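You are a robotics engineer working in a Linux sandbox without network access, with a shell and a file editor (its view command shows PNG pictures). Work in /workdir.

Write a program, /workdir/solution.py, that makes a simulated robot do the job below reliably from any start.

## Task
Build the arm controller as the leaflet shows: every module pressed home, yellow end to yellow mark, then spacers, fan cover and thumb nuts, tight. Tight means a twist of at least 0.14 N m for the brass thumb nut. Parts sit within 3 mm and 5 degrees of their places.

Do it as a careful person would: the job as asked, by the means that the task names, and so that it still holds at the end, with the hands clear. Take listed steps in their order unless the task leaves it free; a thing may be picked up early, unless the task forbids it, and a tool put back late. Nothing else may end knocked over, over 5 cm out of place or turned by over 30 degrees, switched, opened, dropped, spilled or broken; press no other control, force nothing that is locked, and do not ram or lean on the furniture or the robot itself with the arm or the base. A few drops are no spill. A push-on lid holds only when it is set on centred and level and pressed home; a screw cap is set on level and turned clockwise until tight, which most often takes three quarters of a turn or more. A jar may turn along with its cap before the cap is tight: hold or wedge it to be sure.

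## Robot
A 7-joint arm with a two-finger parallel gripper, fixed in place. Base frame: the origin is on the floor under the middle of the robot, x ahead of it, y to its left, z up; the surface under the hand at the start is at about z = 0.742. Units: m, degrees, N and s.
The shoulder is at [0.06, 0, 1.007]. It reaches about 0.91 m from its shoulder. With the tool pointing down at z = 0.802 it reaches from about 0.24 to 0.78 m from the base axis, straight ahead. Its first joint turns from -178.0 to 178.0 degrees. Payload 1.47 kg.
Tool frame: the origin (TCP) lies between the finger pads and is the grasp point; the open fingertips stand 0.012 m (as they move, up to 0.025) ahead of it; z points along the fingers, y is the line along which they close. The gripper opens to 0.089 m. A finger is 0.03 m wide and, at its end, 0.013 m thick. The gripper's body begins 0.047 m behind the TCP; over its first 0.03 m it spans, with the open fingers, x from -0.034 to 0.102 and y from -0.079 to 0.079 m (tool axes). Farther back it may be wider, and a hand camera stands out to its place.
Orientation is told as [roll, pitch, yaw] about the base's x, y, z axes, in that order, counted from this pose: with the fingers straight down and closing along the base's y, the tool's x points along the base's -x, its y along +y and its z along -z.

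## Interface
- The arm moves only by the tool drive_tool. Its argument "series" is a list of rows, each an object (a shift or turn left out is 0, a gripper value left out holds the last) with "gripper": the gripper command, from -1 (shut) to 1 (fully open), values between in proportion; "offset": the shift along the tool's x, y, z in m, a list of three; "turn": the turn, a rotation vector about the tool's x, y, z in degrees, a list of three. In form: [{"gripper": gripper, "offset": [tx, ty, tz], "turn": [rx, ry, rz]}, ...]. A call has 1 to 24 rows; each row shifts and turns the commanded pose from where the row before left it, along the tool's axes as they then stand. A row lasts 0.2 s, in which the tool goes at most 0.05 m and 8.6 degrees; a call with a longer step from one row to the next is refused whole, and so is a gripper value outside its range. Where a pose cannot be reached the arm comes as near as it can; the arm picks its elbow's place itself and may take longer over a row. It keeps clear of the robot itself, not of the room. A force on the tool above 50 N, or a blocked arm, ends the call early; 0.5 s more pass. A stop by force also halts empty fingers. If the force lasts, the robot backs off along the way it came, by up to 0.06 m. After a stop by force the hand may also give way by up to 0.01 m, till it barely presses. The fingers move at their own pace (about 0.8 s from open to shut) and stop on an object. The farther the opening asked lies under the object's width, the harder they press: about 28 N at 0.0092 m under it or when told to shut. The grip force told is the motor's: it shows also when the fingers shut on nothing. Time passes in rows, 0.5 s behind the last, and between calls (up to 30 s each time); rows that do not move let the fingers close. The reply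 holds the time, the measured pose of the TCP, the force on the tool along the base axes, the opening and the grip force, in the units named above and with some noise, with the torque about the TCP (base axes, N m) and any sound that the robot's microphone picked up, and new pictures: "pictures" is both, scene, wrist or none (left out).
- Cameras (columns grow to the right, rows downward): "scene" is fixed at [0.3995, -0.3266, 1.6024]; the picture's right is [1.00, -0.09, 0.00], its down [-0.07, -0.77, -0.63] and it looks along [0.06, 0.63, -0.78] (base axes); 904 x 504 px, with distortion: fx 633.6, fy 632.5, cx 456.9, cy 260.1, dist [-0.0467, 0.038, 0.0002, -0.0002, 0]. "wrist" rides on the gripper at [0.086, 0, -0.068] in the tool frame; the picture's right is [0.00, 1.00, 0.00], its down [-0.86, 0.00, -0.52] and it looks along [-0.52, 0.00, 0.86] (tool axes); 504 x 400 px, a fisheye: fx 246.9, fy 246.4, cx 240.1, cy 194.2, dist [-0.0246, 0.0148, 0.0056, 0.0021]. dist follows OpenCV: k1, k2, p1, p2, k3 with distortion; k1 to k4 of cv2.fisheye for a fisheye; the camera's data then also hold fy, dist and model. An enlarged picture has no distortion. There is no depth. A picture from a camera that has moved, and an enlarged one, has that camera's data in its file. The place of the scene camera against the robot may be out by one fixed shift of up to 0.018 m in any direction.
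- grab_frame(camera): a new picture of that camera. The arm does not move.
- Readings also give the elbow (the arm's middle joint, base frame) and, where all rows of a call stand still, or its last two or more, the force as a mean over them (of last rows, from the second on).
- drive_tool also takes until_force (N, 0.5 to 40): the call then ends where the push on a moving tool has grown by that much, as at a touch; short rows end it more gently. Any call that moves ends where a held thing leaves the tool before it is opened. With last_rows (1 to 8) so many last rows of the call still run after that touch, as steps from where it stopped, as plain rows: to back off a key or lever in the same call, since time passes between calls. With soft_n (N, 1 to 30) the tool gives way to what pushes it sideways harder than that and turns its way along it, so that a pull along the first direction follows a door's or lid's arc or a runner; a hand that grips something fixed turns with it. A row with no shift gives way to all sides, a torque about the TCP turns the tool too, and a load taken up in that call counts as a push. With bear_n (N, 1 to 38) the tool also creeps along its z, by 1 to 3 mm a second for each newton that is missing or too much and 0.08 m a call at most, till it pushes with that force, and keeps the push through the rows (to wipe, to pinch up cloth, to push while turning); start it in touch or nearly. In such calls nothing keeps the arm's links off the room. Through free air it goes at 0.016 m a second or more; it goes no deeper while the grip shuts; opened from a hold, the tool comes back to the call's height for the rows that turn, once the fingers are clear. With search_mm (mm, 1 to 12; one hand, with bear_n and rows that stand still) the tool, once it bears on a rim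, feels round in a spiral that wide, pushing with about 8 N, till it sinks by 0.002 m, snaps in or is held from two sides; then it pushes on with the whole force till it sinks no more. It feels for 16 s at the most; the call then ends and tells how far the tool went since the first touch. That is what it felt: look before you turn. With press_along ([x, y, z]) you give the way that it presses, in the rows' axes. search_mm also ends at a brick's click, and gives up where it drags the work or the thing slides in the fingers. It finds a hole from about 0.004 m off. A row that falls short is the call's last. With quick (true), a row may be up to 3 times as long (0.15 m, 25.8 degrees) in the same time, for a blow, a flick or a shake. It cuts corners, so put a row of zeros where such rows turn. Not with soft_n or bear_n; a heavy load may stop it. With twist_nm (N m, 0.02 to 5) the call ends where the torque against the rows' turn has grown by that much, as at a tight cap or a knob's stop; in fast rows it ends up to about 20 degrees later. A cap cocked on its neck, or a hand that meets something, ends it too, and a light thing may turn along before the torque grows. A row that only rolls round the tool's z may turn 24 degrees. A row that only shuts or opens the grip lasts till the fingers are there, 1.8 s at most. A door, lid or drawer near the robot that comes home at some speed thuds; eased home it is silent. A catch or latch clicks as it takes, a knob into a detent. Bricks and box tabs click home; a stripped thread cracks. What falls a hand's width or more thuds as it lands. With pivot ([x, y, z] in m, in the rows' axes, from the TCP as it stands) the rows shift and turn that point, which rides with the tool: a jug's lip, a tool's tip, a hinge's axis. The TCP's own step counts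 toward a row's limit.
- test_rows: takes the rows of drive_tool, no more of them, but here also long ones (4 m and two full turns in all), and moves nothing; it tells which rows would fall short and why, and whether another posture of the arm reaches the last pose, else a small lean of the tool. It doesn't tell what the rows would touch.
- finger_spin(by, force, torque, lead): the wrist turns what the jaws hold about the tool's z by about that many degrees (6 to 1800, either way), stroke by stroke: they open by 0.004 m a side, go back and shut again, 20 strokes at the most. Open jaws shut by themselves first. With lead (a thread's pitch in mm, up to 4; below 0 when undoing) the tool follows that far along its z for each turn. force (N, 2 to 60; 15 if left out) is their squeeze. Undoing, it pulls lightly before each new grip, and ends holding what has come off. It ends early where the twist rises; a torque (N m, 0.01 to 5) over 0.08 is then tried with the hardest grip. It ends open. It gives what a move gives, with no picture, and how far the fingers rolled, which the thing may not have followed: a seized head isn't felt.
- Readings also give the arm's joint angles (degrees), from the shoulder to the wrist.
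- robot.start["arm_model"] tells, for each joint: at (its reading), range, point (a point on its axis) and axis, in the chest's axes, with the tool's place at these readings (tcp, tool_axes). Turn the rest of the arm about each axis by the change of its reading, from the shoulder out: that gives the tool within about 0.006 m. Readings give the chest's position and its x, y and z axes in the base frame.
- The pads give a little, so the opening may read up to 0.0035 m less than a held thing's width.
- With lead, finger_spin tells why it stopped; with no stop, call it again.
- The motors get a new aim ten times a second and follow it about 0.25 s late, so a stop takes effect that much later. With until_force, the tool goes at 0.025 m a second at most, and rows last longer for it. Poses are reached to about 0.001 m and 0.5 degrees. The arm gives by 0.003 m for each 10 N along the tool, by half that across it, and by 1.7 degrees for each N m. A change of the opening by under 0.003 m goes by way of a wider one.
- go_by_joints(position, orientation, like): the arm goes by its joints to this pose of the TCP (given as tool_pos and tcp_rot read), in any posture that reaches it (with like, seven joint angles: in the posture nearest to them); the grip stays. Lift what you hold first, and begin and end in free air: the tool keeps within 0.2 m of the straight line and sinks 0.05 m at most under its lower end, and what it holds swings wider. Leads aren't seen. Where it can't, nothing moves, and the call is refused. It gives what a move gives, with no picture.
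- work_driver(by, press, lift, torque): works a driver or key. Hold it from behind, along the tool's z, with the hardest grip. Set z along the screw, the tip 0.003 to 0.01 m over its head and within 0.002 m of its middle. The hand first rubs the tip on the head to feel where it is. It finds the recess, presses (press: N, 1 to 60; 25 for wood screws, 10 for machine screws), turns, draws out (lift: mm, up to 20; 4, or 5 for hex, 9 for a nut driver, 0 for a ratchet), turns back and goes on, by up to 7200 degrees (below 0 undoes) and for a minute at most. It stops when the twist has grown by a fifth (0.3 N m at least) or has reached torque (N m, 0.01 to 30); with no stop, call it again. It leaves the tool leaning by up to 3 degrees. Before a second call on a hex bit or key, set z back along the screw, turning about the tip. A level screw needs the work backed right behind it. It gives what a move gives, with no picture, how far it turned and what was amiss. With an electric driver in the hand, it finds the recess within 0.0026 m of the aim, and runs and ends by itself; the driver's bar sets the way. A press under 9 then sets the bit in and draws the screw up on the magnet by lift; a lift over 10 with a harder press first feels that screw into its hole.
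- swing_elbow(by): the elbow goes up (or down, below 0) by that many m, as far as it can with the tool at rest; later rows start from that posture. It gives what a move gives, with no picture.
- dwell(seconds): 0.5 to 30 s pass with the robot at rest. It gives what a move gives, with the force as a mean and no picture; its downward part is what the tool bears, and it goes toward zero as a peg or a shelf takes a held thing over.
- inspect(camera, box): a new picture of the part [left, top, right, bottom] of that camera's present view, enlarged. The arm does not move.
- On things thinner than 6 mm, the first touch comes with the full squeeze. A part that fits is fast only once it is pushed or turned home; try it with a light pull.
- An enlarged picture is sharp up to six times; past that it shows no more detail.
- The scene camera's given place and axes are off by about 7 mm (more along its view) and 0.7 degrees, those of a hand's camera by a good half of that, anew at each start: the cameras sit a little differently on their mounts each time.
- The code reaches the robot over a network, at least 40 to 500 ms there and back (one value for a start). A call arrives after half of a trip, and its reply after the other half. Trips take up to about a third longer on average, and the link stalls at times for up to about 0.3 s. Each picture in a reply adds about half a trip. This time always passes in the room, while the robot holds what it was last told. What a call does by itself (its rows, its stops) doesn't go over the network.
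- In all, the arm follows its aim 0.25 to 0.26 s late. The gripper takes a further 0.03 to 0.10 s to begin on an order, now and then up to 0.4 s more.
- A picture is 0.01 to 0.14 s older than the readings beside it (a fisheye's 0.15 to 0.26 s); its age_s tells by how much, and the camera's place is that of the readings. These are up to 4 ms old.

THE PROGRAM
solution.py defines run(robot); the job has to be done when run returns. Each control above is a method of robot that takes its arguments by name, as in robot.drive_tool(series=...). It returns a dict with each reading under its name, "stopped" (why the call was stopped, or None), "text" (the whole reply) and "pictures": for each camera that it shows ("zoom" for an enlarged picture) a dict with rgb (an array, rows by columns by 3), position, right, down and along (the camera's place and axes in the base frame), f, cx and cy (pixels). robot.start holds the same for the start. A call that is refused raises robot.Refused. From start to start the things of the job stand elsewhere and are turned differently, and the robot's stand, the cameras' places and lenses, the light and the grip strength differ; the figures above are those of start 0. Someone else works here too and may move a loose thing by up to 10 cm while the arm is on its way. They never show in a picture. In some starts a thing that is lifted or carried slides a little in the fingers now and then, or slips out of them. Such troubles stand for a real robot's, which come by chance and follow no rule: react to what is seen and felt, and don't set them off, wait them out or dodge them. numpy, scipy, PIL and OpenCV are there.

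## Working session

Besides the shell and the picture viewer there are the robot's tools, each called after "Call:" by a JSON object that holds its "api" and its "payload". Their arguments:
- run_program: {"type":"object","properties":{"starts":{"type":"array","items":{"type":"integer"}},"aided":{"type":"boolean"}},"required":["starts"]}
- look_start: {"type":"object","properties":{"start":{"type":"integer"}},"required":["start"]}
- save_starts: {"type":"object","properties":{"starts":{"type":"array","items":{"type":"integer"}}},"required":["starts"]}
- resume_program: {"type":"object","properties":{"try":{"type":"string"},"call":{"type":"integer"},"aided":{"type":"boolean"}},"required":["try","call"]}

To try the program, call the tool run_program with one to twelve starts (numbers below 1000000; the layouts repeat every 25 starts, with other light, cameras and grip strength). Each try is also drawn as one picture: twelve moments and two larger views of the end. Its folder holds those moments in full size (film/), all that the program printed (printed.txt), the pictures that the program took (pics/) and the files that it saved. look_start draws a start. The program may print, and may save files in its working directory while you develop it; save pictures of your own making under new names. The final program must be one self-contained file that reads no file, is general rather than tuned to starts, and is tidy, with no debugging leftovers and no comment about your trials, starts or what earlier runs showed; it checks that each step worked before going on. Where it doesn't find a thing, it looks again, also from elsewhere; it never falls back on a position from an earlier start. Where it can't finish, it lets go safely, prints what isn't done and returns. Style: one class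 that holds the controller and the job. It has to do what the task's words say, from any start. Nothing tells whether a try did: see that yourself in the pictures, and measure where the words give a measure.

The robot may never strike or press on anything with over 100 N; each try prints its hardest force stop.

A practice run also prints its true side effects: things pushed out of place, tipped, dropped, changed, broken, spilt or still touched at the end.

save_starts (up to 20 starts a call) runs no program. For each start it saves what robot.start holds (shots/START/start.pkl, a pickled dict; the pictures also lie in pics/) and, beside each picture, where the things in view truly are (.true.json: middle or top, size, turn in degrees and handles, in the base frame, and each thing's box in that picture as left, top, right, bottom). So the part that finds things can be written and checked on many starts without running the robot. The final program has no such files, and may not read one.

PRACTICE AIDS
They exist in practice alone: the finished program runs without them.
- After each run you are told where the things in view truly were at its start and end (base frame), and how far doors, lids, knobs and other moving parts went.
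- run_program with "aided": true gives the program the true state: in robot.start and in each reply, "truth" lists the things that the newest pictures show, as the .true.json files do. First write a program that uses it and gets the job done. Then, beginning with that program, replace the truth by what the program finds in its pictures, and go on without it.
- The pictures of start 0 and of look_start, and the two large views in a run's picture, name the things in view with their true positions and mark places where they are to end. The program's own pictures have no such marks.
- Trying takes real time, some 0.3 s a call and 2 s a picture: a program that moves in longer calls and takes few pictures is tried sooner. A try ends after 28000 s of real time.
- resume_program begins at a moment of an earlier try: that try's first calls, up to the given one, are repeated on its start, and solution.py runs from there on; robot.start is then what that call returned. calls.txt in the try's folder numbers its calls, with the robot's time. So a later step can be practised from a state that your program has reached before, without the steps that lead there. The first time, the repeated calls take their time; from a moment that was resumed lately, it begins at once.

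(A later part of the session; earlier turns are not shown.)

View /workdir/tmp/m.png

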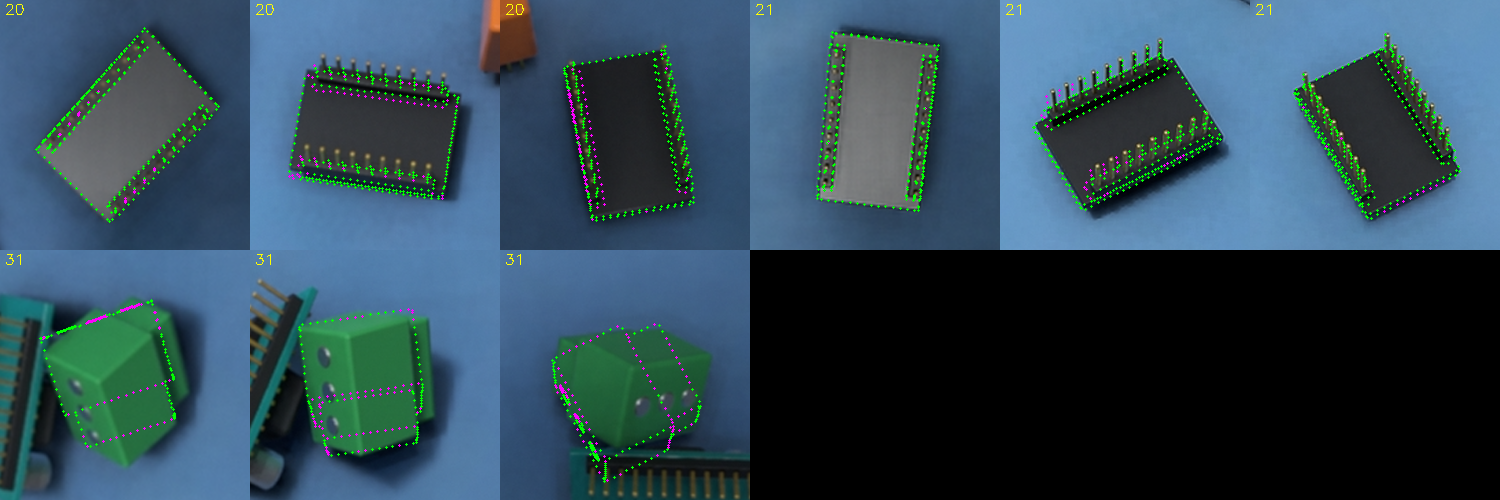

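```bash
cd /workdir/dev; ls -la . src tmp | head -100; cat build.sh; cat src/a_head.py src/b_things.py
```

```text
.:
total 200
drwxr-xr-x 5 agent agent  4096 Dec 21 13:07 .
drwxr-xr-x 8 agent agent  4096 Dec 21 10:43 ..
drwxr-xr-x 2 agent agent  4096 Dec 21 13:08 __pycache__
-rw-r--r-- 1 agent agent  4901 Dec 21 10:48 base.py
-rw-r--r-- 1 agent agent  1382 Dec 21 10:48 board1.py
-rw-r--r-- 1 agent agent  2433 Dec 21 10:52 board2.py
-rwxr-xr-x 1 agent agent    67 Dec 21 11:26 build.sh
-rw-r--r-- 1 agent agent   576 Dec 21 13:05 crop.py
-rw-r--r-- 1 agent agent  3446 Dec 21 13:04 data.py
-rw-r--r-- 1 agent agent  3365 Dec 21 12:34 dev.py
-rw-r--r-- 1 agent agent  1273 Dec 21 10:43 e1.py
-rw-r--r-- 1 agent agent  2423 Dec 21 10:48 e2.py
-rw-r--r-- 1 agent agent  1974 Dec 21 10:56 e3.py
-rw-r--r-- 1 agent agent  2882 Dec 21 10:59 e4.py
-rw-r--r-- 1 agent agent  4608 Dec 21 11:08 e5.py
-rw-r--r-- 1 agent agent  2697 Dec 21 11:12 e6.py
-rw-r--r-- 1 agent agent  1076 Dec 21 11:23 e7.py
-rw-r--r-- 1 agent agent  3126 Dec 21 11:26 e8.py
-rw-r--r-- 1 agent agent  2741 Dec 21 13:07 e9.py
-rw-r--r-- 1 agent agent  5991 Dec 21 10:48 fit.py
-rw-r--r-- 1 agent agent  2272 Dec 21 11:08 kin.py
-rw-r--r-- 1 agent agent   746 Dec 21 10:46 load.py
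-rw-r--r-- 1 agent agent 70452 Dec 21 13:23 main.py
-rw-r--r-- 1 agent agent   554 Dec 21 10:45 mont.py
-rw-r--r-- 1 agent agent  3042 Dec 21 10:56 parts1.py
-rwxr-xr-x 1 agent agent   339 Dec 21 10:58 pr.sh
-rw-r--r-- 1 agent agent   348 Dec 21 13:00 show.py
drwxr-xr-x 2 agent agent  4096 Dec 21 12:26 src
drwxr-xr-x 2 agent agent  4096 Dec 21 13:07 src_013
-rw-r--r-- 1 agent agent  2250 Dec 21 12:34 trace.py

src:
total 92
drwxr-xr-x 2 agent agent  4096 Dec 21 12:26 .
drwxr-xr-x 5 agent agent  4096 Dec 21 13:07 ..
-rw-r--r-- 1 agent agent  3993 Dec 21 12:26 a_head.py
-rw-r--r-- 1 agent agent  9699 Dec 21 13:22 b_things.py
-rw-r--r-- 1 agent agent 13073 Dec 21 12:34 c_robot.py
-rw-r--r-- 1 agent agent  5146 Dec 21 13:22 d_fit.py
-rw-r--r-- 1 agent agent 12096 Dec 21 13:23 e_find.py
-rw-r--r-- 1 agent agent 10489 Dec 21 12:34 f_bench.py
-rw-r--r-- 1 agent agent  9777 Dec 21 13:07 g_grasp.py
-rw-r--r-- 1 agent agent  6179 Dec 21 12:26 h_job.py
#!/bin/bash
cd /workdir/dev; cat src/*.py > main.py; wc -l main.py
"""Builds the arm controller: modules, spacers, fan cover and thumb nuts.

Lengths are in mm and angles in degrees. A pose is a 4 x 4 matrix in the base frame.
"""
from itertools import product
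from operator import attrgetter
from types import SimpleNamespace as Record

import cv2
import numpy as np
from numpy.linalg import inv, norm
from scipy import ndimage
from scipy.spatial.transform import Rotation

X, Y, Z = np.eye(3)


# ---------------------------------------------------------------- geometry

def shift(x=0.0, y=0.0, z=0.0):
    pose = np.eye(4)
    pose[:3, 3] = x, y, z
    return pose


def turn(axis, angle):
    pose = np.eye(4)
    pose[:3, :3] = cv2.Rodrigues(np.radians(angle) * np.asarray(axis, float))[0]
    return pose


def motion(step):
    """The pose for a shift and a rotation vector, given as six numbers."""
    return shift(*step[:3]) @ turn(step[3:], 1)


def difference(start, end):
    """The shift and rotation vector from one pose to another, in the axes of the first."""
    between = inv(start) @ end
    return np.r_[between[:3, 3], Rotation.from_matrix(between[:3, :3]).as_rotvec(degrees=True)]


def apply(pose, points):
    return np.asarray(points, float) @ pose[:3, :3].T + pose[:3, 3]


def wrap(angle):
    return (angle + 180) % 360 - 180


def heading(vector):
    return np.degrees(np.arctan2(vector[1], vector[0]))


def hand(yaw, tilt=0.0):
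    """Fingers down and camera toward yaw; a positive tilt raises the camera's side."""
    return turn(Z, yaw) @ turn(X, 180) @ turn(Y, tilt)


def fingertip(gap):
    """How far the fingertips stand ahead of the TCP at this opening."""
    return np.sqrt(55 ** 2 - (gap / 2 - 8.5) ** 2) - 29.7


def prism(outline, low, high, colour):
    """An upright convex solid: its corners and the planes that bound it."""
    sides = np.roll(outline, -1, 0) - outline
    normals = np.c_[sides[:, 1], -sides[:, 0]] / norm(sides, axis=1)[:, None]
    walls = np.c_[normals, np.zeros(len(outline)), -(normals * outline).sum(1)]
    corners = np.array([np.c_[outline, np.full(len(outline), z)] for z in (low, high)])
    return Record(corners=corners, planes=np.r_[walls, [[0, 0, 1, -high], [0, 0, -1, low]]],
                  low=low, high=high, colour=colour, round=len(outline) > 4)


def block(x, y, length, width, low, high, colour=None, angle=0):
    square = np.array([[1, 1], [-1, 1], [-1, -1], [1, -1]]) * [length / 2, width / 2]
    return prism(square @ turn(Z, angle)[:2, :2].T + [x, y], low, high, colour)


def rod(x, y, diameter, low, high, colour=None):
    angles = np.radians(np.arange(0, 360, 15))
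    return prism(np.c_[np.cos(angles), np.sin(angles)] * diameter / 2 + [x, y], low, high, colour)


def region(pose, low, high):
    """The six planes of a box that spans low to high in the given frame."""
    planes = np.r_[np.c_[np.eye(3), -np.array(high, float)], np.c_[-np.eye(3), low]]
    return planes @ inv(pose)


def skin(low, high, spacing):
    """Points on the surface of a box."""
    axes = [np.linspace(a, b, int(np.ceil((b - a) / spacing)) + 1) for a, b in zip(low, high)]
    points = np.array(list(product(*axes)))
    return points[((points == low) | (points == high)).any(1)]


def largest(mask):
    """The largest connected patch of a mask, without specks and slits."""
    labels, _ = ndimage.label(ndimage.binary_closing(ndimage.binary_opening(mask)))
    return labels == 1 + np.bincount(labels.ravel(), minlength=2)[1:].argmax()


def middle(thing):
    return apply(thing.pose, thing.kind.middle)


def hidden(points, eye, bodies):
    """Which points are hidden from the eye by convex bodies, each given by its planes."""
    result = np.zeros(len(points), bool)
    for planes in bodies:
        start = points @ planes[:, :3].T + planes[:, 3] + 0.12
        slope = (eye - points) @ planes[:, :3].T + 1e-9
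        crossing = -start / slope
        result |= np.where(slope > 0, crossing, 1).min(1) > np.where(slope < 0, crossing, 0).max(1)
    return result


# ---------------------------------------------------------------- the things of the job

# Hue and its spread, saturation and its spread, brightness against the mat and its spread.
COLOURS = {'red': (357, 14, 0.45, 0.18, 0.75, 0.40), 'orange': (20, 5, 0.55, 0.20, 1.15, 0.25),
           'yellow': (48, 6, 0.55, 0.17, 1.15, 0.22), 'brass': (50, 5, 0.35, 0.25, 1.30, 0.18),
           'green': (141, 8, 0.47, 0.09, 0.95, 0.20), 'teal': (181, 8, 0.48, 0.20, 0.80, 0.30),
           'blue': (221, 3, 0.52, 0.19, 0.95, 0.25), 'purple': (262, 11, 0.50, 0.19, 0.72, 0.45),
           'metal': (210, 60, 0.04, 0.07, 1.15, 0.35), 'white': (210, 30, 0.04, 0.06, 1.05, 0.35),
           'black': (210, 30, 0.14, 0.14, 0.35, 0.60), 'side': (210, 35, 0.30, 0.22, 0.45, 0.45),
           'wood': (34, 4, 0.33, 0.10, 1.05, 0.30)}
# How often glare bleaches a colour.
GLOSS = {'red': 0.1, 'orange': 0.15, 'yellow': 0.15, 'brass': 0.3, 'teal': 0.05, 'blue': 0.1, 'purple': 0.05, 'black': 0.05}
MAT_HUE = 210
SLACK = 32
PIN_PITCH = 2.54


def edges(solids, spacing):
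    """Points along the solids' edges, their directions, and the two faces beside a rod's side lines."""
    lines, plain = [], np.zeros((2, 4))
    for solid in solids:
        (bottom, top), walls = solid.corners, solid.planes[:-2]
        if solid.colour == 'pins':
            count = round(norm(top[1] - top[0]) / PIN_PITCH)
            pins = top.mean(0) + np.outer(np.arange(count) - (count - 1) / 2, X * PIN_PITCH)
            lines += [(pin * [1, 1, 0], pin, plain) for pin in pins]
        elif solid.colour is not None:
            for k in range(len(top)):
                lines.append((top[k - 1], top[k], plain))
                if solid.high - solid.low > 0.5:
                    lines.append((bottom[k - 1], bottom[k], plain))
                    lines.append((bottom[k], top[k], walls[[k - 1, k]] * solid.round))
    samples = [(a + share * (b - a), (b - a) / norm(b - a), faces) for a, b, faces in lines
               for count in [max(1, int(norm(b - a) / spacing))] for share in (np.arange(count) + 0.5) / count]
    return [np.array(column) for column in zip(*samples)]


def toppling(shape, pose, axis):
    """For each whole degree of turn about a level axis: the height of the centre of mass, and the turn it topples to."""
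    arms, turns = apply(pose, shape.corners) - apply(pose, shape.balance), np.arange(360)
    heights = -(np.outer(np.cos(np.radians(turns)), arms[:, 2])
                + np.outer(np.sin(np.radians(turns)), np.cross(axis, arms)[:, 2])).min(1)
    ends = (turns - 1 + np.argmin([np.roll(heights, 1), heights, np.roll(heights, -1)], 0)) % 360
    for _ in range(8):
        ends = ends[ends]
    return heights, ends


def grounded(shape, pose):
    """The shape turned as in the pose, with its middle over the origin and its lowest point at height 0."""
    return shift(*-apply(pose, shape.middle)[:2], -apply(pose, shape.corners)[:, 2].min()) @ pose


def rests(shape):
    """The poses in which the shape can lie, upright first."""
    return [grounded(shape, turn(axis, angle)) for axis in ((X, Y) if shape.turns else (X,))
            for angle in np.unique(toppling(shape, np.eye(4), axis)[1])
            if (shape.turns == 1 or angle <= 180) and (axis is X or angle % 180) and (shape is not SPACER or angle < 180)]


def kind(name, solids, turns=1, spacing=1.3, boxes=None, warm=False, **more):
    """A kind of thing. It looks the same in so many turns about its z; 0 stands for a round thing.

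    The flat patches of a warm kind are known to be redder than what lies round them.
    """
    corners = np.concatenate([solid.corners.reshape(-1, 3) for solid in solids])
    low, high = corners.min(0), corners.max(0)
    boxes = boxes or [(low, high)]
    volumes = [cv2.contourArea(solid.corners[0, :, :2].astype(np.float32)) * (solid.high - solid.low) for solid in solids]
    return Record(name=name, solids=solids, turns=turns, corners=corners, edges=edges(solids, spacing),
                  middle=(low + high) / 2, size=high - low, boxes=boxes, warm=warm,
                  balance=np.average([solid.corners.mean((0, 1)) for solid in solids], 0, volumes),
                  colours={'side'} | {solid.colour for solid in solids if solid.colour in COLOURS},
                  skin=np.concatenate([skin(*box, max(high - low) / 8) for box in boxes]), **more)


def module(name, colour, length, breadth, pins, mark, fittings, **more):
    """A circuit board on two rows of pins, with its yellow end toward -x."""
    rows = [block(0, side * pins[1], pins[0], *row) for side in (-1, 1)
            for row in ((0.6, 0, 6, 'pins'), (2.5, 6, 8.5, 'black'))]
    return kind(name, rows + [block(0, 0, length, breadth, 8.5, 10.1, colour),
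                              block(mark[0], 0, 2.85, mark[1], 10.1, 10.2, 'yellow')] + fittings, **more)


def driver(colour, sink):
    fins = [block(2, 2.35 * k, 13, 1.04, 13, 21.8, sink) for k in range(-2, 3)]
    return module(f'{colour} driver', colour, 21, 15.5, (20.3, 6.35), (-8.6, 10),
                  [block(2, 0, 13, 10.4, 10.1, 13, sink)] + fins, width=10.4, hold=(2, 11.4, 0))


RED, PURPLE = driver('red', 'metal'), driver('purple', 'purple')
POWER = module('teal power module', 'teal', 35.9, 20.4, (30.5, 8.93), (-16.1, 12.2),
               [block(0.9, 0, 11.7, 11.7, 10.1, 15.9, 'black'), rod(-9.8, 0, 6.9, 10.1, 18.9, 'metal'),
                rod(12.5, 0, 6.9, 10.1, 18.9, 'metal')], width=35.9, hold=(0, 2.5, 90))
RADIO = module('black radio module', 'black', 28.8, 19, (25, 8.27), (-12.7, 12),
               [block(3, 0, 15.6, 13.8, 10.1, 13.5, 'metal')], width=28.8, hold=(0, 2.5, 90))
PROCESSOR = module('blue processor', 'blue', 42.8, 18, (38.1, 7.62), (-19.65, 12),
                   [block(16.9, 0, 8.6, 7.8, 10.1, 13.8, 'metal'), block(-2.9, 0, 8.2, 8.2, 10.1, 11.2, 'black', 45)],
                   width=42.8, hold=(0, 2.5, 90))
RELAY = kind('orange relay', [block(0, side * 6, 15, *row) for side in (-1, 1) for row in ((0.6, 0, 6, 'pins'), (2.5, 5.8, 6, 'black'))]
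             + [block(0, 0, 18.8, 15.4, 6, 21.6, 'orange')], turns=2, width=15.4, hold=(0, 10, 0))
PLUG = kind('green plug', [block(0, 0, 17.2, 10, 0, 6.8, 'green'), block(0, 0, 20.7, 14.7, 6.8, 20.6, 'green')]
            + [rod(x, 0, 3.7, 20.6, 20.7, 'metal') for x in (-6, 0, 6)], turns=2, width=14.7, hold=(0, 10, 0))
SPACER = kind('spacer', [rod(0, 0, 14, 0, 32, 'white'), rod(0, 0, 7.5, 32, 32.05, 'white')],
              turns=0, width=14, hold=(0, 16, 0))
NUT = kind('thumb nut', [rod(0, 0, 12.8, 0, 3, 'brass'), rod(0, 0, 21.5, 3, 12, 'brass')]
           + [rod(0, 0, 6.4, height, height + 0.05, 'brass') for height in (-0.05, 12)],
           turns=0, width=21.5, hold=(0, 2.5, 0))
STUDS = [(-88, 58), (88, 58), (88, -58), (-88, -58)]
COVER = kind('fan cover', [block(0, 0, 40, 40, 3, 23.3, 'black'), block(0, 0, 200, 140, 2.9, 3, 'clear')]
             + [rod(u, v, 9, 2.9, 3, 'clear') for u, v in STUDS], turns=2, spacing=2.5, width=40, hold=(0, 7, 0),
             boxes=[((-100, -70, 0), (100, 70, 3)), ((-20, -20, 3), (20, 20, 23))])
KINDS = [RED, PURPLE, POWER, RADIO, PROCESSOR, RELAY, PLUG, SPACER, COVER, NUT]

STUD_TOP = 41.5
BOARD_HEIGHT = 11.0
DRIVER_PLACES = [(RED, -51), (PURPLE, -17), (PURPLE, 17), (RED, 51)]
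SOCKETS = [(u, 36, 21.65, 6.35) for _, u in DRIVER_PLACES] + [
    (-52, -3, 39.7, 7.62), (3, -3, 25.4, 8.27), (55, -3, 31.3, 8.93), (18, -43, 16.3, 6), (52, -43, 16.3, 6)]
MARKS = [(u - 13.3, 36) for _, u in DRIVER_PLACES] + [(-76.4, -3), (-14.25, -3), (34.4, -3)]
BOARD = kind('board', [block(0, 0, 222.3, 150.4, -7.0, -6.9, 'white'), block(0, 0, 195.5, 135.5, -0.1, 0, 'green')]
             + [block(u, 50.5, 20.3, 7.15, 0, 0.05, part.name.split()[0]) for part, u in DRIVER_PLACES]
             + [block(u, v, 2.94, 14.2, 0, 0.05, 'yellow') for u, v in MARKS]
             + [block(u, v + side * row, length, 4.43, 0, 8, 'black') for u, v, length, row in SOCKETS for side in (-1, 1)]
             + [block(u, -43, 22.5, 14.7, 0, 8.3, 'green') for u in (-52, -18)]
             + [rod(u, v, 6, 0, STUD_TOP) for u, v in STUDS], spacing=3,
             boxes=[((-111, -75, -11), (111, 75, -7)), ((-98, -68, -7), (98, 68, 0)), ((-64, -51, 0), (-6, -35, 8))]
             + [((u - length / 2, v - row - 2.2, 0), (u + length / 2, v + row + 2.2, 8)) for u, v, length, row in SOCKETS]
             + [((u - 3, v - 3, 0), (u + 3, v + 3, STUD_TOP)) for u, v in STUDS])
MARKINGS = kind('board', [solid if solid.colour in ('white', 'red', 'yellow') else Record(**{**vars(solid), 'colour': None})
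                          for solid in BOARD.solids], spacing=2, warm=True)
LEAFLET = kind('leaflet', [block(0, 148.5, 420, 297, 0, 0.1, 'white')], spacing=4, warm=True)

# The leaflet's steps in their order: each part and its place on the board.
PLACES = ([(shape, (u, 36, 2)) for shape, u in DRIVER_PLACES]
          + [(POWER, (55, -3, 2)), (RADIO, (3, -3, 2)), (PROCESSOR, (-52, -3, 2))]
          + [(RELAY, (u, -43, 2)) for u in (18, 52)] + [(PLUG, (u, -43, 2)) for u in (-52, -18)]
          + [(SPACER, (u, v, 0)) for u, v in STUDS] + [(COVER, (0, 0, 32))] + [(NUT, (u, v, 35)) for u, v in STUDS])
SOCKET_TOP = 8.3
CARRY_HEIGHT = 65.0
NUT_TWIST = 0.22
DOUBTFUL, SURE = 0.7, 0.82

TABLE = 742.0
FULL_GAP = 89.0
FINGER = np.r_[skin((-16, 0, -42), (16, 13, 0), 4), skin((-12, 0, -72), (12, 32, -40), 8)]
HAND = np.concatenate([skin(low, high, 14) for low, high in (
    ((-7, -87, -92), (7, 87, -44)), ((-29, -52, -85), (31, 52, -47)), ((-37, -52, -155), (37, 52, -85)),
    ((70, -14, -100), (110, 14, -60)), ((37, -8, -130), (80, 8, -95)), ((-58, -18, -121), (-33, 18, -83)),
    ((-38, -45, -300), (38, 45, -155)))])
ls: cannot access 'tmp': No such file or directory
```

```bash
cd /workdir/dev; cat src/c_robot.py src/d_fit.py
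```

```text
class Assembler:
    """The robot's controller and the job."""

    def __init__(self, robot):
        self.robot = robot
        start = robot.start
        model, chest = start['arm_model'], np.array(start['chest axes']).T
        origin = 1000 * np.array(start['chest position'])
        self.rest_joints, self.joint_range = np.array(model['at']), np.array(model['range'])
        self.joint_points = 1000 * np.array(model['point']) @ chest.T + origin
        self.joint_axes = np.array(model['axis']) @ chest.T
        self.joint_axes /= norm(self.joint_axes, axis=1)[:, None]
        self.rest_tool = shift(*(1000 * chest @ model['tcp'] + origin))
        self.rest_tool[:3, :3] = Rotation.from_matrix(chest @ np.array(model['tool_axes']).T).as_matrix()
        self.shoulder = self.joint_points[1]
        self.read(start)
        self.aim = self.tool
        self.fisheye = self.view(start['pictures']['wrist'])
        self.mount = inv(self.tool) @ self.fisheye.camera
        self.table = TABLE
        self.board = None
        self.mat = None
        self.furniture = []
        self.tiles = []
        self.needed = [shape for shape, _ in PLACES]
        self.parts = []
        self.fitted = []
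        self.held = None
        self.clicked = False
        self.last_seen = None

    # ------------------------------------------------------------ readings and plain moves

    def read(self, reply):
        self.tool = shift(*(1000 * np.array(reply['tool_pos'])))
        self.tool[:3, :3] = Rotation.from_euler('xyz', reply['tcp_rot'], degrees=True).as_matrix()
        self.tool = self.tool @ hand(180)
        self.gap = 1000 * reply['finger_gap']
        self.joints = np.array(reply['joint angles'])

    def call(self, name, **arguments):
        try:
            reply = getattr(self.robot, name)(**arguments)
        except self.robot.Refused as refusal:
            raise RuntimeError(f'{name} was refused: {refusal}') from None
        if 'tool_pos' in reply:
            self.read(reply)
        self.clicked = self.clicked or any(sound in reply['text'] for sound in ('snap', 'click'))
        return reply

    def follow(self, poses, step=45.0, pause=0, **options):
        """Drives through the poses in straight lines; gives the reason if it was stopped."""
        rows, route = [], [self.aim]
        for goal in poses:
            start, whole = route[-1], difference(route[-1], goal)
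            count = int(max(norm(whole[:3]) / step, norm(whole[3:]) / 8)) + 1
            route += [start @ motion(whole * (k + 1) / count) for k in range(count)]
        for before, after in zip(route, route[1:]):
            row = difference(before, after)
            rows.append({'offset': (row[:3] / 1000).tolist(), 'turn': row[3:].tolist()})
        rows += [{}] * pause
        for first in range(0, len(rows), 24):
            reply = self.call('drive_tool', series=rows[first:first + 24], **options)
            self.aim = route[min(first + 24, len(route) - 1)]
            if reply['stopped'] or 'out of reach' in reply['text']:
                self.aim = self.tool
                return reply['stopped'] or 'out of reach'
        return None

    def move(self, *poses, **options):
        stop = self.follow(poses, **options)
        if stop:
            raise RuntimeError(f'a move ended early: {stop}')

    def grip(self, gap):
        self.call('drive_tool', series=[{'gripper': float(np.clip(gap / FULL_GAP * 2 - 1, -1, 1))}])

    def jump(self, joints, goal):
        """Goes to the pose by the joints."""
        angles = Rotation.from_matrix((goal @ inv(hand(180)))[:3, :3]).as_euler('xyz', degrees=True)
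        reply = self.call('go_by_joints', position=(goal[:3, 3] / 1000).tolist(),
                          orientation=angles.tolist(), like=joints.tolist())
        self.aim = self.tool if reply['stopped'] else goal
        if reply['stopped']:
            raise RuntimeError(f'a move ended early: {reply["stopped"]}')

    # ------------------------------------------------------------ reach and clearance

    def forward(self, joints):
        """The tool's pose at these joint angles, with a point and the axis of each joint."""
        pose, points, axes = np.eye(4), [], []
        for point, axis, angle in zip(self.joint_points, self.joint_axes, joints - self.rest_joints):
            points.append(apply(pose, point))
            axes.append(pose[:3, :3] @ axis)
            link = turn(axis, angle)
            link[:3, 3] = point - link[:3, :3] @ point
            pose = pose @ link
        return pose @ self.rest_tool, np.array(points), np.array(axes)

    def spare_reach(self, tool):
        """How far the wrist is from being too near the shoulder or too far from it."""
        shoulder = apply(inv(tool), self.shoulder)
        distance = np.hypot(norm(shoulder[:2]) - 76, shoulder[2] + 247)
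        return min(distance - 172, 640 - distance)

    def posture(self, goal, near=None):
        """Joint angles, elbow up and well inside their range, that reach the pose, or None."""
        if self.spare_reach(goal) < 0:
            return None
        if near is None:
            joints = np.array([heading(apply(goal, [0, 0, -290]) - self.shoulder), 25, 0, 105, 0, 50, 0])
            between = inv(self.forward(joints)[0]) @ goal
            joints[6] = heading([between[0, 0] + between[1, 1], between[1, 0] - between[0, 1]])
        else:
            joints = near.copy()
        ease = np.array([1, 1, 0.25, 1, 0.6, 1, 1])
        for _ in range(25):
            pose, points, axes = self.forward(joints)
            miss = difference(pose, goal)
            error = np.r_[pose[:3, :3] @ miss[:3], pose[:3, :3] @ miss[3:] * 5]
            if norm(error) < 0.3:
                spare = np.minimum(joints - self.joint_range[:, 0], self.joint_range[:, 1] - joints)
                return joints if (spare > [12, 12, 12, 5, 12, 12, 12]).all() and joints[3] > 35 else None
            slopes = np.r_[np.radians(np.cross(axes, pose[:3, 3] - points).T), 5 * axes.T] * ease
            change = ease * (slopes.T @ np.linalg.solve(slopes @ slopes.T + 0.01 * np.eye(6), error))
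            joints += change / max(1, np.abs(change).max() / 25)
        return None

    def obstacles(self, without=None):
        """The planes of all that is known to stand about; the table comes last."""
        things = [part for part in self.parts if part is not without and part.trust > DOUBTFUL] + self.fitted
        boxes = [region(thing.pose, *box) for thing in things for box in thing.kind.boxes]
        if self.board is not None:
            boxes += [region(self.board, *box) for box in BOARD.boxes]
        column = region(shift(*self.shoulder), (-90, -90, -400), (90, 90, 100))
        table = region(shift(z=self.table), (-2000, -2000, -500), (2000, 2000, 0))
        return np.array(boxes + self.furniture + [column, table])

    def clearance(self, tool, gap, obstacles, load=None):
        """The least distance from the hand, and the points it carries, to the obstacles."""
        finger = FINGER + [0, gap / 2, fingertip(gap)]
        points = [HAND, finger, finger * [1, -1, 1]] + ([] if load is None else [load])
        points = apply(tool, np.concatenate(points))
        low, high = points.min(0), points.max(0)
        normals, offsets = obstacles[..., :3], obstacles[..., 3]
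        least = (normals @ (low + high) / 2 - np.abs(normals) @ (high - low) / 2 + offsets).max(1)
        near = least < 30
        if not near.any():
            return 30.0
        return min(30.0, (normals[near] @ points.T + offsets[near][..., None]).max(1).min())

    def passable(self, start, end, obstacles, load, margin):
        """Whether the straight way between two postures keeps the margin from all obstacles."""
        for share in np.linspace(0, 1, int(np.abs(end - start).max() / 3) + 2)[1:]:
            tool = self.forward(start + share * (end - start))[0]
            if self.clearance(tool, self.gap, obstacles, load) < margin:
                return False
        return True

    def route(self, goal):
        """Postures that lead from here to the goal round the leaflet and over the work."""
        start, end = self.joints, self.posture(goal)
        if end is None:
            raise RuntimeError('a pose is out of reach')
        load = None if self.held is None else apply(self.held.grip, self.held.kind.skin)
        obstacles = self.obstacles()
        margin = min(12, *(self.clearance(pose, self.gap, obstacles, load) - 3 for pose in (self.tool, goal)))

        def aside(joints, rise, inward):
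            pose = self.forward(joints)[0]
            way = (self.shoulder - pose[:3, 3]) * [1, 1, 0]
            return self.posture(shift(*(way / norm(way) * inward + Z * rise)) @ pose, joints)

        detours = [(0, 0), (25, 0), (60, 0), (30, 60), (100, 60), (60, 130), (140, 130), (100, 220), (220, 100)]
        for detour in detours:
            halfway, first, last = (aside(joints, *detour) for joints in ((start + end) / 2, start, end))
            for stops in [[halfway], [first], [last], [first, last]] if any(detour) else [[]]:
                way = [start] + stops + [end]
                if all(stop is not None for stop in stops) and all(
                        self.passable(a, b, obstacles, load, margin) for a, b in zip(way, way[1:])):
                    return way
        raise RuntimeError('no free way was found')

    def travel(self, goal):
        """Takes the hand to a pose in free air, gently if it holds a part."""
        way = self.route(goal)
        if self.held is None:
            for joints in way[1:-1]:
                self.jump(joints, self.forward(joints)[0])
            self.jump(way[-1], goal)
            return
        poses = [self.forward(a + share * (b - a))[0] for a, b in zip(way, way[1:])
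                 for share in np.linspace(0, 1, int(np.abs(b - a).max() / 15) + 2)[1:]]
        self.move(*poses[:-1], goal, step=40)

    # ------------------------------------------------------------ pictures

    @staticmethod
    def view(picture):
        camera = shift(*(1000 * np.array(picture['position'])))
        axes = np.array([picture['right'], picture['down'], picture['along']]).T
        camera[:3, :3] = Rotation.from_matrix(axes).as_matrix()
        return Record(rgb=picture['rgb'], camera=camera, model=picture.get('model'), dist=picture.get('dist'),
                      focal=np.array([picture['f'], picture.get('fy', picture['f'])]),
                      centre=np.array([picture['cx'], picture['cy']]), tool=None, gap=None)

    @staticmethod
    def project(view, points, camera=None):
        """The pixels at which base-frame points appear."""
        local = apply(inv(view.camera if camera is None else camera), points)
        plane = local[..., :2] / np.maximum(local[..., 2:], 1e-3)
        if view.dist is not None:
            radius = np.maximum(norm(plane, axis=-1, keepdims=True), 1e-9)
            if view.model == 'fisheye':
                angle = np.arctan(radius)
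                plane = plane * angle / radius * np.polyval([*view.dist[::-1], 1], angle ** 2)
            else:
                plane = plane * np.polyval([view.dist[1], view.dist[0], 1], radius ** 2)
        return plane * view.focal + view.centre

    def look(self, point=None, span=None, settle=True):
        """A picture from the hand at rest: all it sees, or a patch that wide round a point."""
        if settle:
            self.call('dwell', seconds=0.5)
        camera = self.tool @ self.mount
        if point is None:
            picture = self.call('grab_frame', camera='wrist')['pictures']['wrist']
        else:
            half = max(42, self.fisheye.focal[0] * np.arctan(span / 2 / norm(point - camera[:3, 3])))
            pixel = self.project(self.fisheye, point, camera)
            box = np.clip([pixel - half, pixel + half], 0, self.fisheye.rgb.shape[1::-1])
            picture = self.call('inspect', camera='wrist', box=box.astype(int).ravel().tolist())['pictures']['zoom']
        view = self.view(picture)
        view.tool, view.gap, view.camera = self.tool, self.gap, camera
        return view

    def facing(self, point, distance, yaw, tilt, off):
        """The pose whose camera sees the point at that distance, so many degrees off the tool's z."""
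        sight = self.mount[:3, 3] + distance * turn(Y, -off)[:3, 2]
        return shift(*point) @ hand(yaw, tilt) @ shift(*-sight)

    def go_and_look(self, point, distance, span, yaws, tilts=(10, 25, 40, -10), off=12):
        """Looks at the point from the first free place that has a clear sight of it."""
        obstacles = self.obstacles()
        for tilt, yaw in product(tilts, yaws):
            pose = self.facing(point, distance, yaw, tilt, off)
            if (self.clearance(pose, self.gap, obstacles) > 15 and self.posture(pose) is not None
                    and not hidden(point[None], (pose @ self.mount)[:3, 3], self.furniture)[0]):
                self.travel(pose)
                return self.look(point, span)
        return None

    # ------------------------------------------------------------ fitting a shape to edges

    @staticmethod
    def fingers(view):
        """The fingers as bodies that may hide things in a picture from the hand."""
        if view.tool is None:
            return []
        inner, tip = view.gap / 2, fingertip(view.gap)
        return [region(view.tool @ turn(Z, side), *box) for side in (0, 180)
                for box in (((-17, inner - 0.3, tip - 42), (17, inner + 14, tip + 1)),
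                            ((-15, inner, tip - 75), (15, inner + 32, tip - 38)))]

    def find_edges(self, view, camera, shape, pose, reach):
        """For each visible edge point of the shape, the nearest edge in the picture and its weight."""
        points, directions, faces = shape.edges
        eye = apply(inv(pose), camera[:3, 3])
        seen = (faces @ np.r_[eye, 1]).prod(1) <= 0
        bodies = [solid.planes for solid in shape.solids if solid.colour != 'pins' and (solid.colour or solid.high > 6)]
        seen[seen] = ~hidden(points[seen], eye, bodies + [planes @ pose for planes in self.fingers(view)])
        pixels = self.project(view, apply(pose, points), camera)
        seen &= ((pixels > 6) & (pixels < np.array(view.rgb.shape[1::-1]) - 7)).all(1)
        points, pixels = points[seen], pixels[seen]
        along = self.project(view, apply(pose, points + directions[seen]), camera) - pixels
        along /= np.maximum(norm(along, axis=1, keepdims=True), 1e-9)
        across = along[:, ::-1] * [1, -1]
        if len(points) == 0:
            return points, pixels, across, np.zeros(0)
        if not hasattr(view, 'tones'):
            view.tones = np.sqrt(view.rgb.astype(np.float32) / 255 + 0.02)
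        offsets = np.arange(-reach - 2, reach + 2.01, 0.5)
        line = pixels[:, None] + offsets[:, None] * across[:, None]
        profile = np.mean([cv2.remap(view.tones, (line + k * along[:, None]).astype(np.float32), None,
                                     cv2.INTER_LINEAR, borderMode=cv2.BORDER_REPLICATE) for k in (-2, 0, 2)], 0)
        slope = 2 * ndimage.gaussian_filter1d(profile, 1.6, axis=1, order=1)
        slope = np.maximum(slope[..., 0] - slope[..., 2], 0) if shape.warm else norm(slope, axis=2)
        peaks = slope * (slope >= np.roll(slope, 1, 1)) * (slope > np.roll(slope, -1, 1)) * (abs(offsets) <= reach)
        best = (np.minimum(peaks, 0.04) * np.exp(-1.4 * (offsets / reach) ** 2)).argmax(1).clip(1, len(offsets) - 2)
        before, peak, after = (slope[np.arange(len(best)), best + k] for k in (-1, 0, 1))
        offset = offsets[best] + (0.25 * (before - after) / np.minimum(before - 2 * peak + after, -1e-9)).clip(-0.5, 0.5)
        weights = ((peaks[np.arange(len(best)), best] - 0.005) / 0.015).clip(0, 1)
        return points, pixels + offset[:, None] * across, across, weights

    def fit(self, views, shape, pose, spread, reaches=(1.5, 1.0, 0.6, 0.4), frame=None):
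        """Moves the shape until its edges meet those in the pictures.

        The spread tells how far it may shift and turn in the frame's axes; six more numbers free
        the camera's mount too. Gives the pose, the mount's correction and the share of edges met.
        """
        centre = apply(pose, shape.middle)
        frame = shift(*centre) if frame is None else frame
        local = inv(frame) @ pose
        scales = [view.focal[0] / norm(view.camera[:3, 3] - centre) for view in views]
        stiffness = np.diag(1 / np.array(spread, float) ** 2)
        state, quality = np.zeros(len(spread)), 0.0

        def placed(state):
            return frame @ motion(state[:6]) @ local, motion(state[6:]) if len(state) > 6 else np.eye(4)

        def misses(state, found):
            where, mount = placed(state)
            return np.concatenate([((self.project(view, apply(where, points), view.camera @ mount) - pixels) * across).sum(1)
                                   for view, (points, pixels, across, _) in zip(views, found)])

        for reach in reaches:
            where, mount = placed(state)
            spans = [max(2.0, reach * scale) for scale in scales]
            found = [self.find_edges(view, view.camera @ mount, shape, where, span) for view, span in zip(views, spans)]
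            weights = np.concatenate([entry[3] for entry in found])
            if len(weights) < 10:
                return pose, np.eye(4), 0.0
            spans = np.repeat(spans, [len(entry[3]) for entry in found])
            miss = misses(state, found)
            slopes = np.array([misses(state + 0.01 * unit, found) - miss for unit in np.eye(len(state))]).T / 0.01
            change = np.zeros(len(state))
            for softness in (1, 0.7, 0.5, 0.35, 0.3, 0.3):
                trust = weights / (1 + ((miss + slopes @ change) / (softness * spans)) ** 2) ** 2
                change = -np.linalg.solve(slopes.T @ (slopes * trust[:, None]) + stiffness,
                                          slopes.T @ (trust * miss) + stiffness @ state)
            state += change
            quality = np.mean(weights * (abs(miss + slopes @ change) < 0.55 * spans))
        return *placed(state), quality
```

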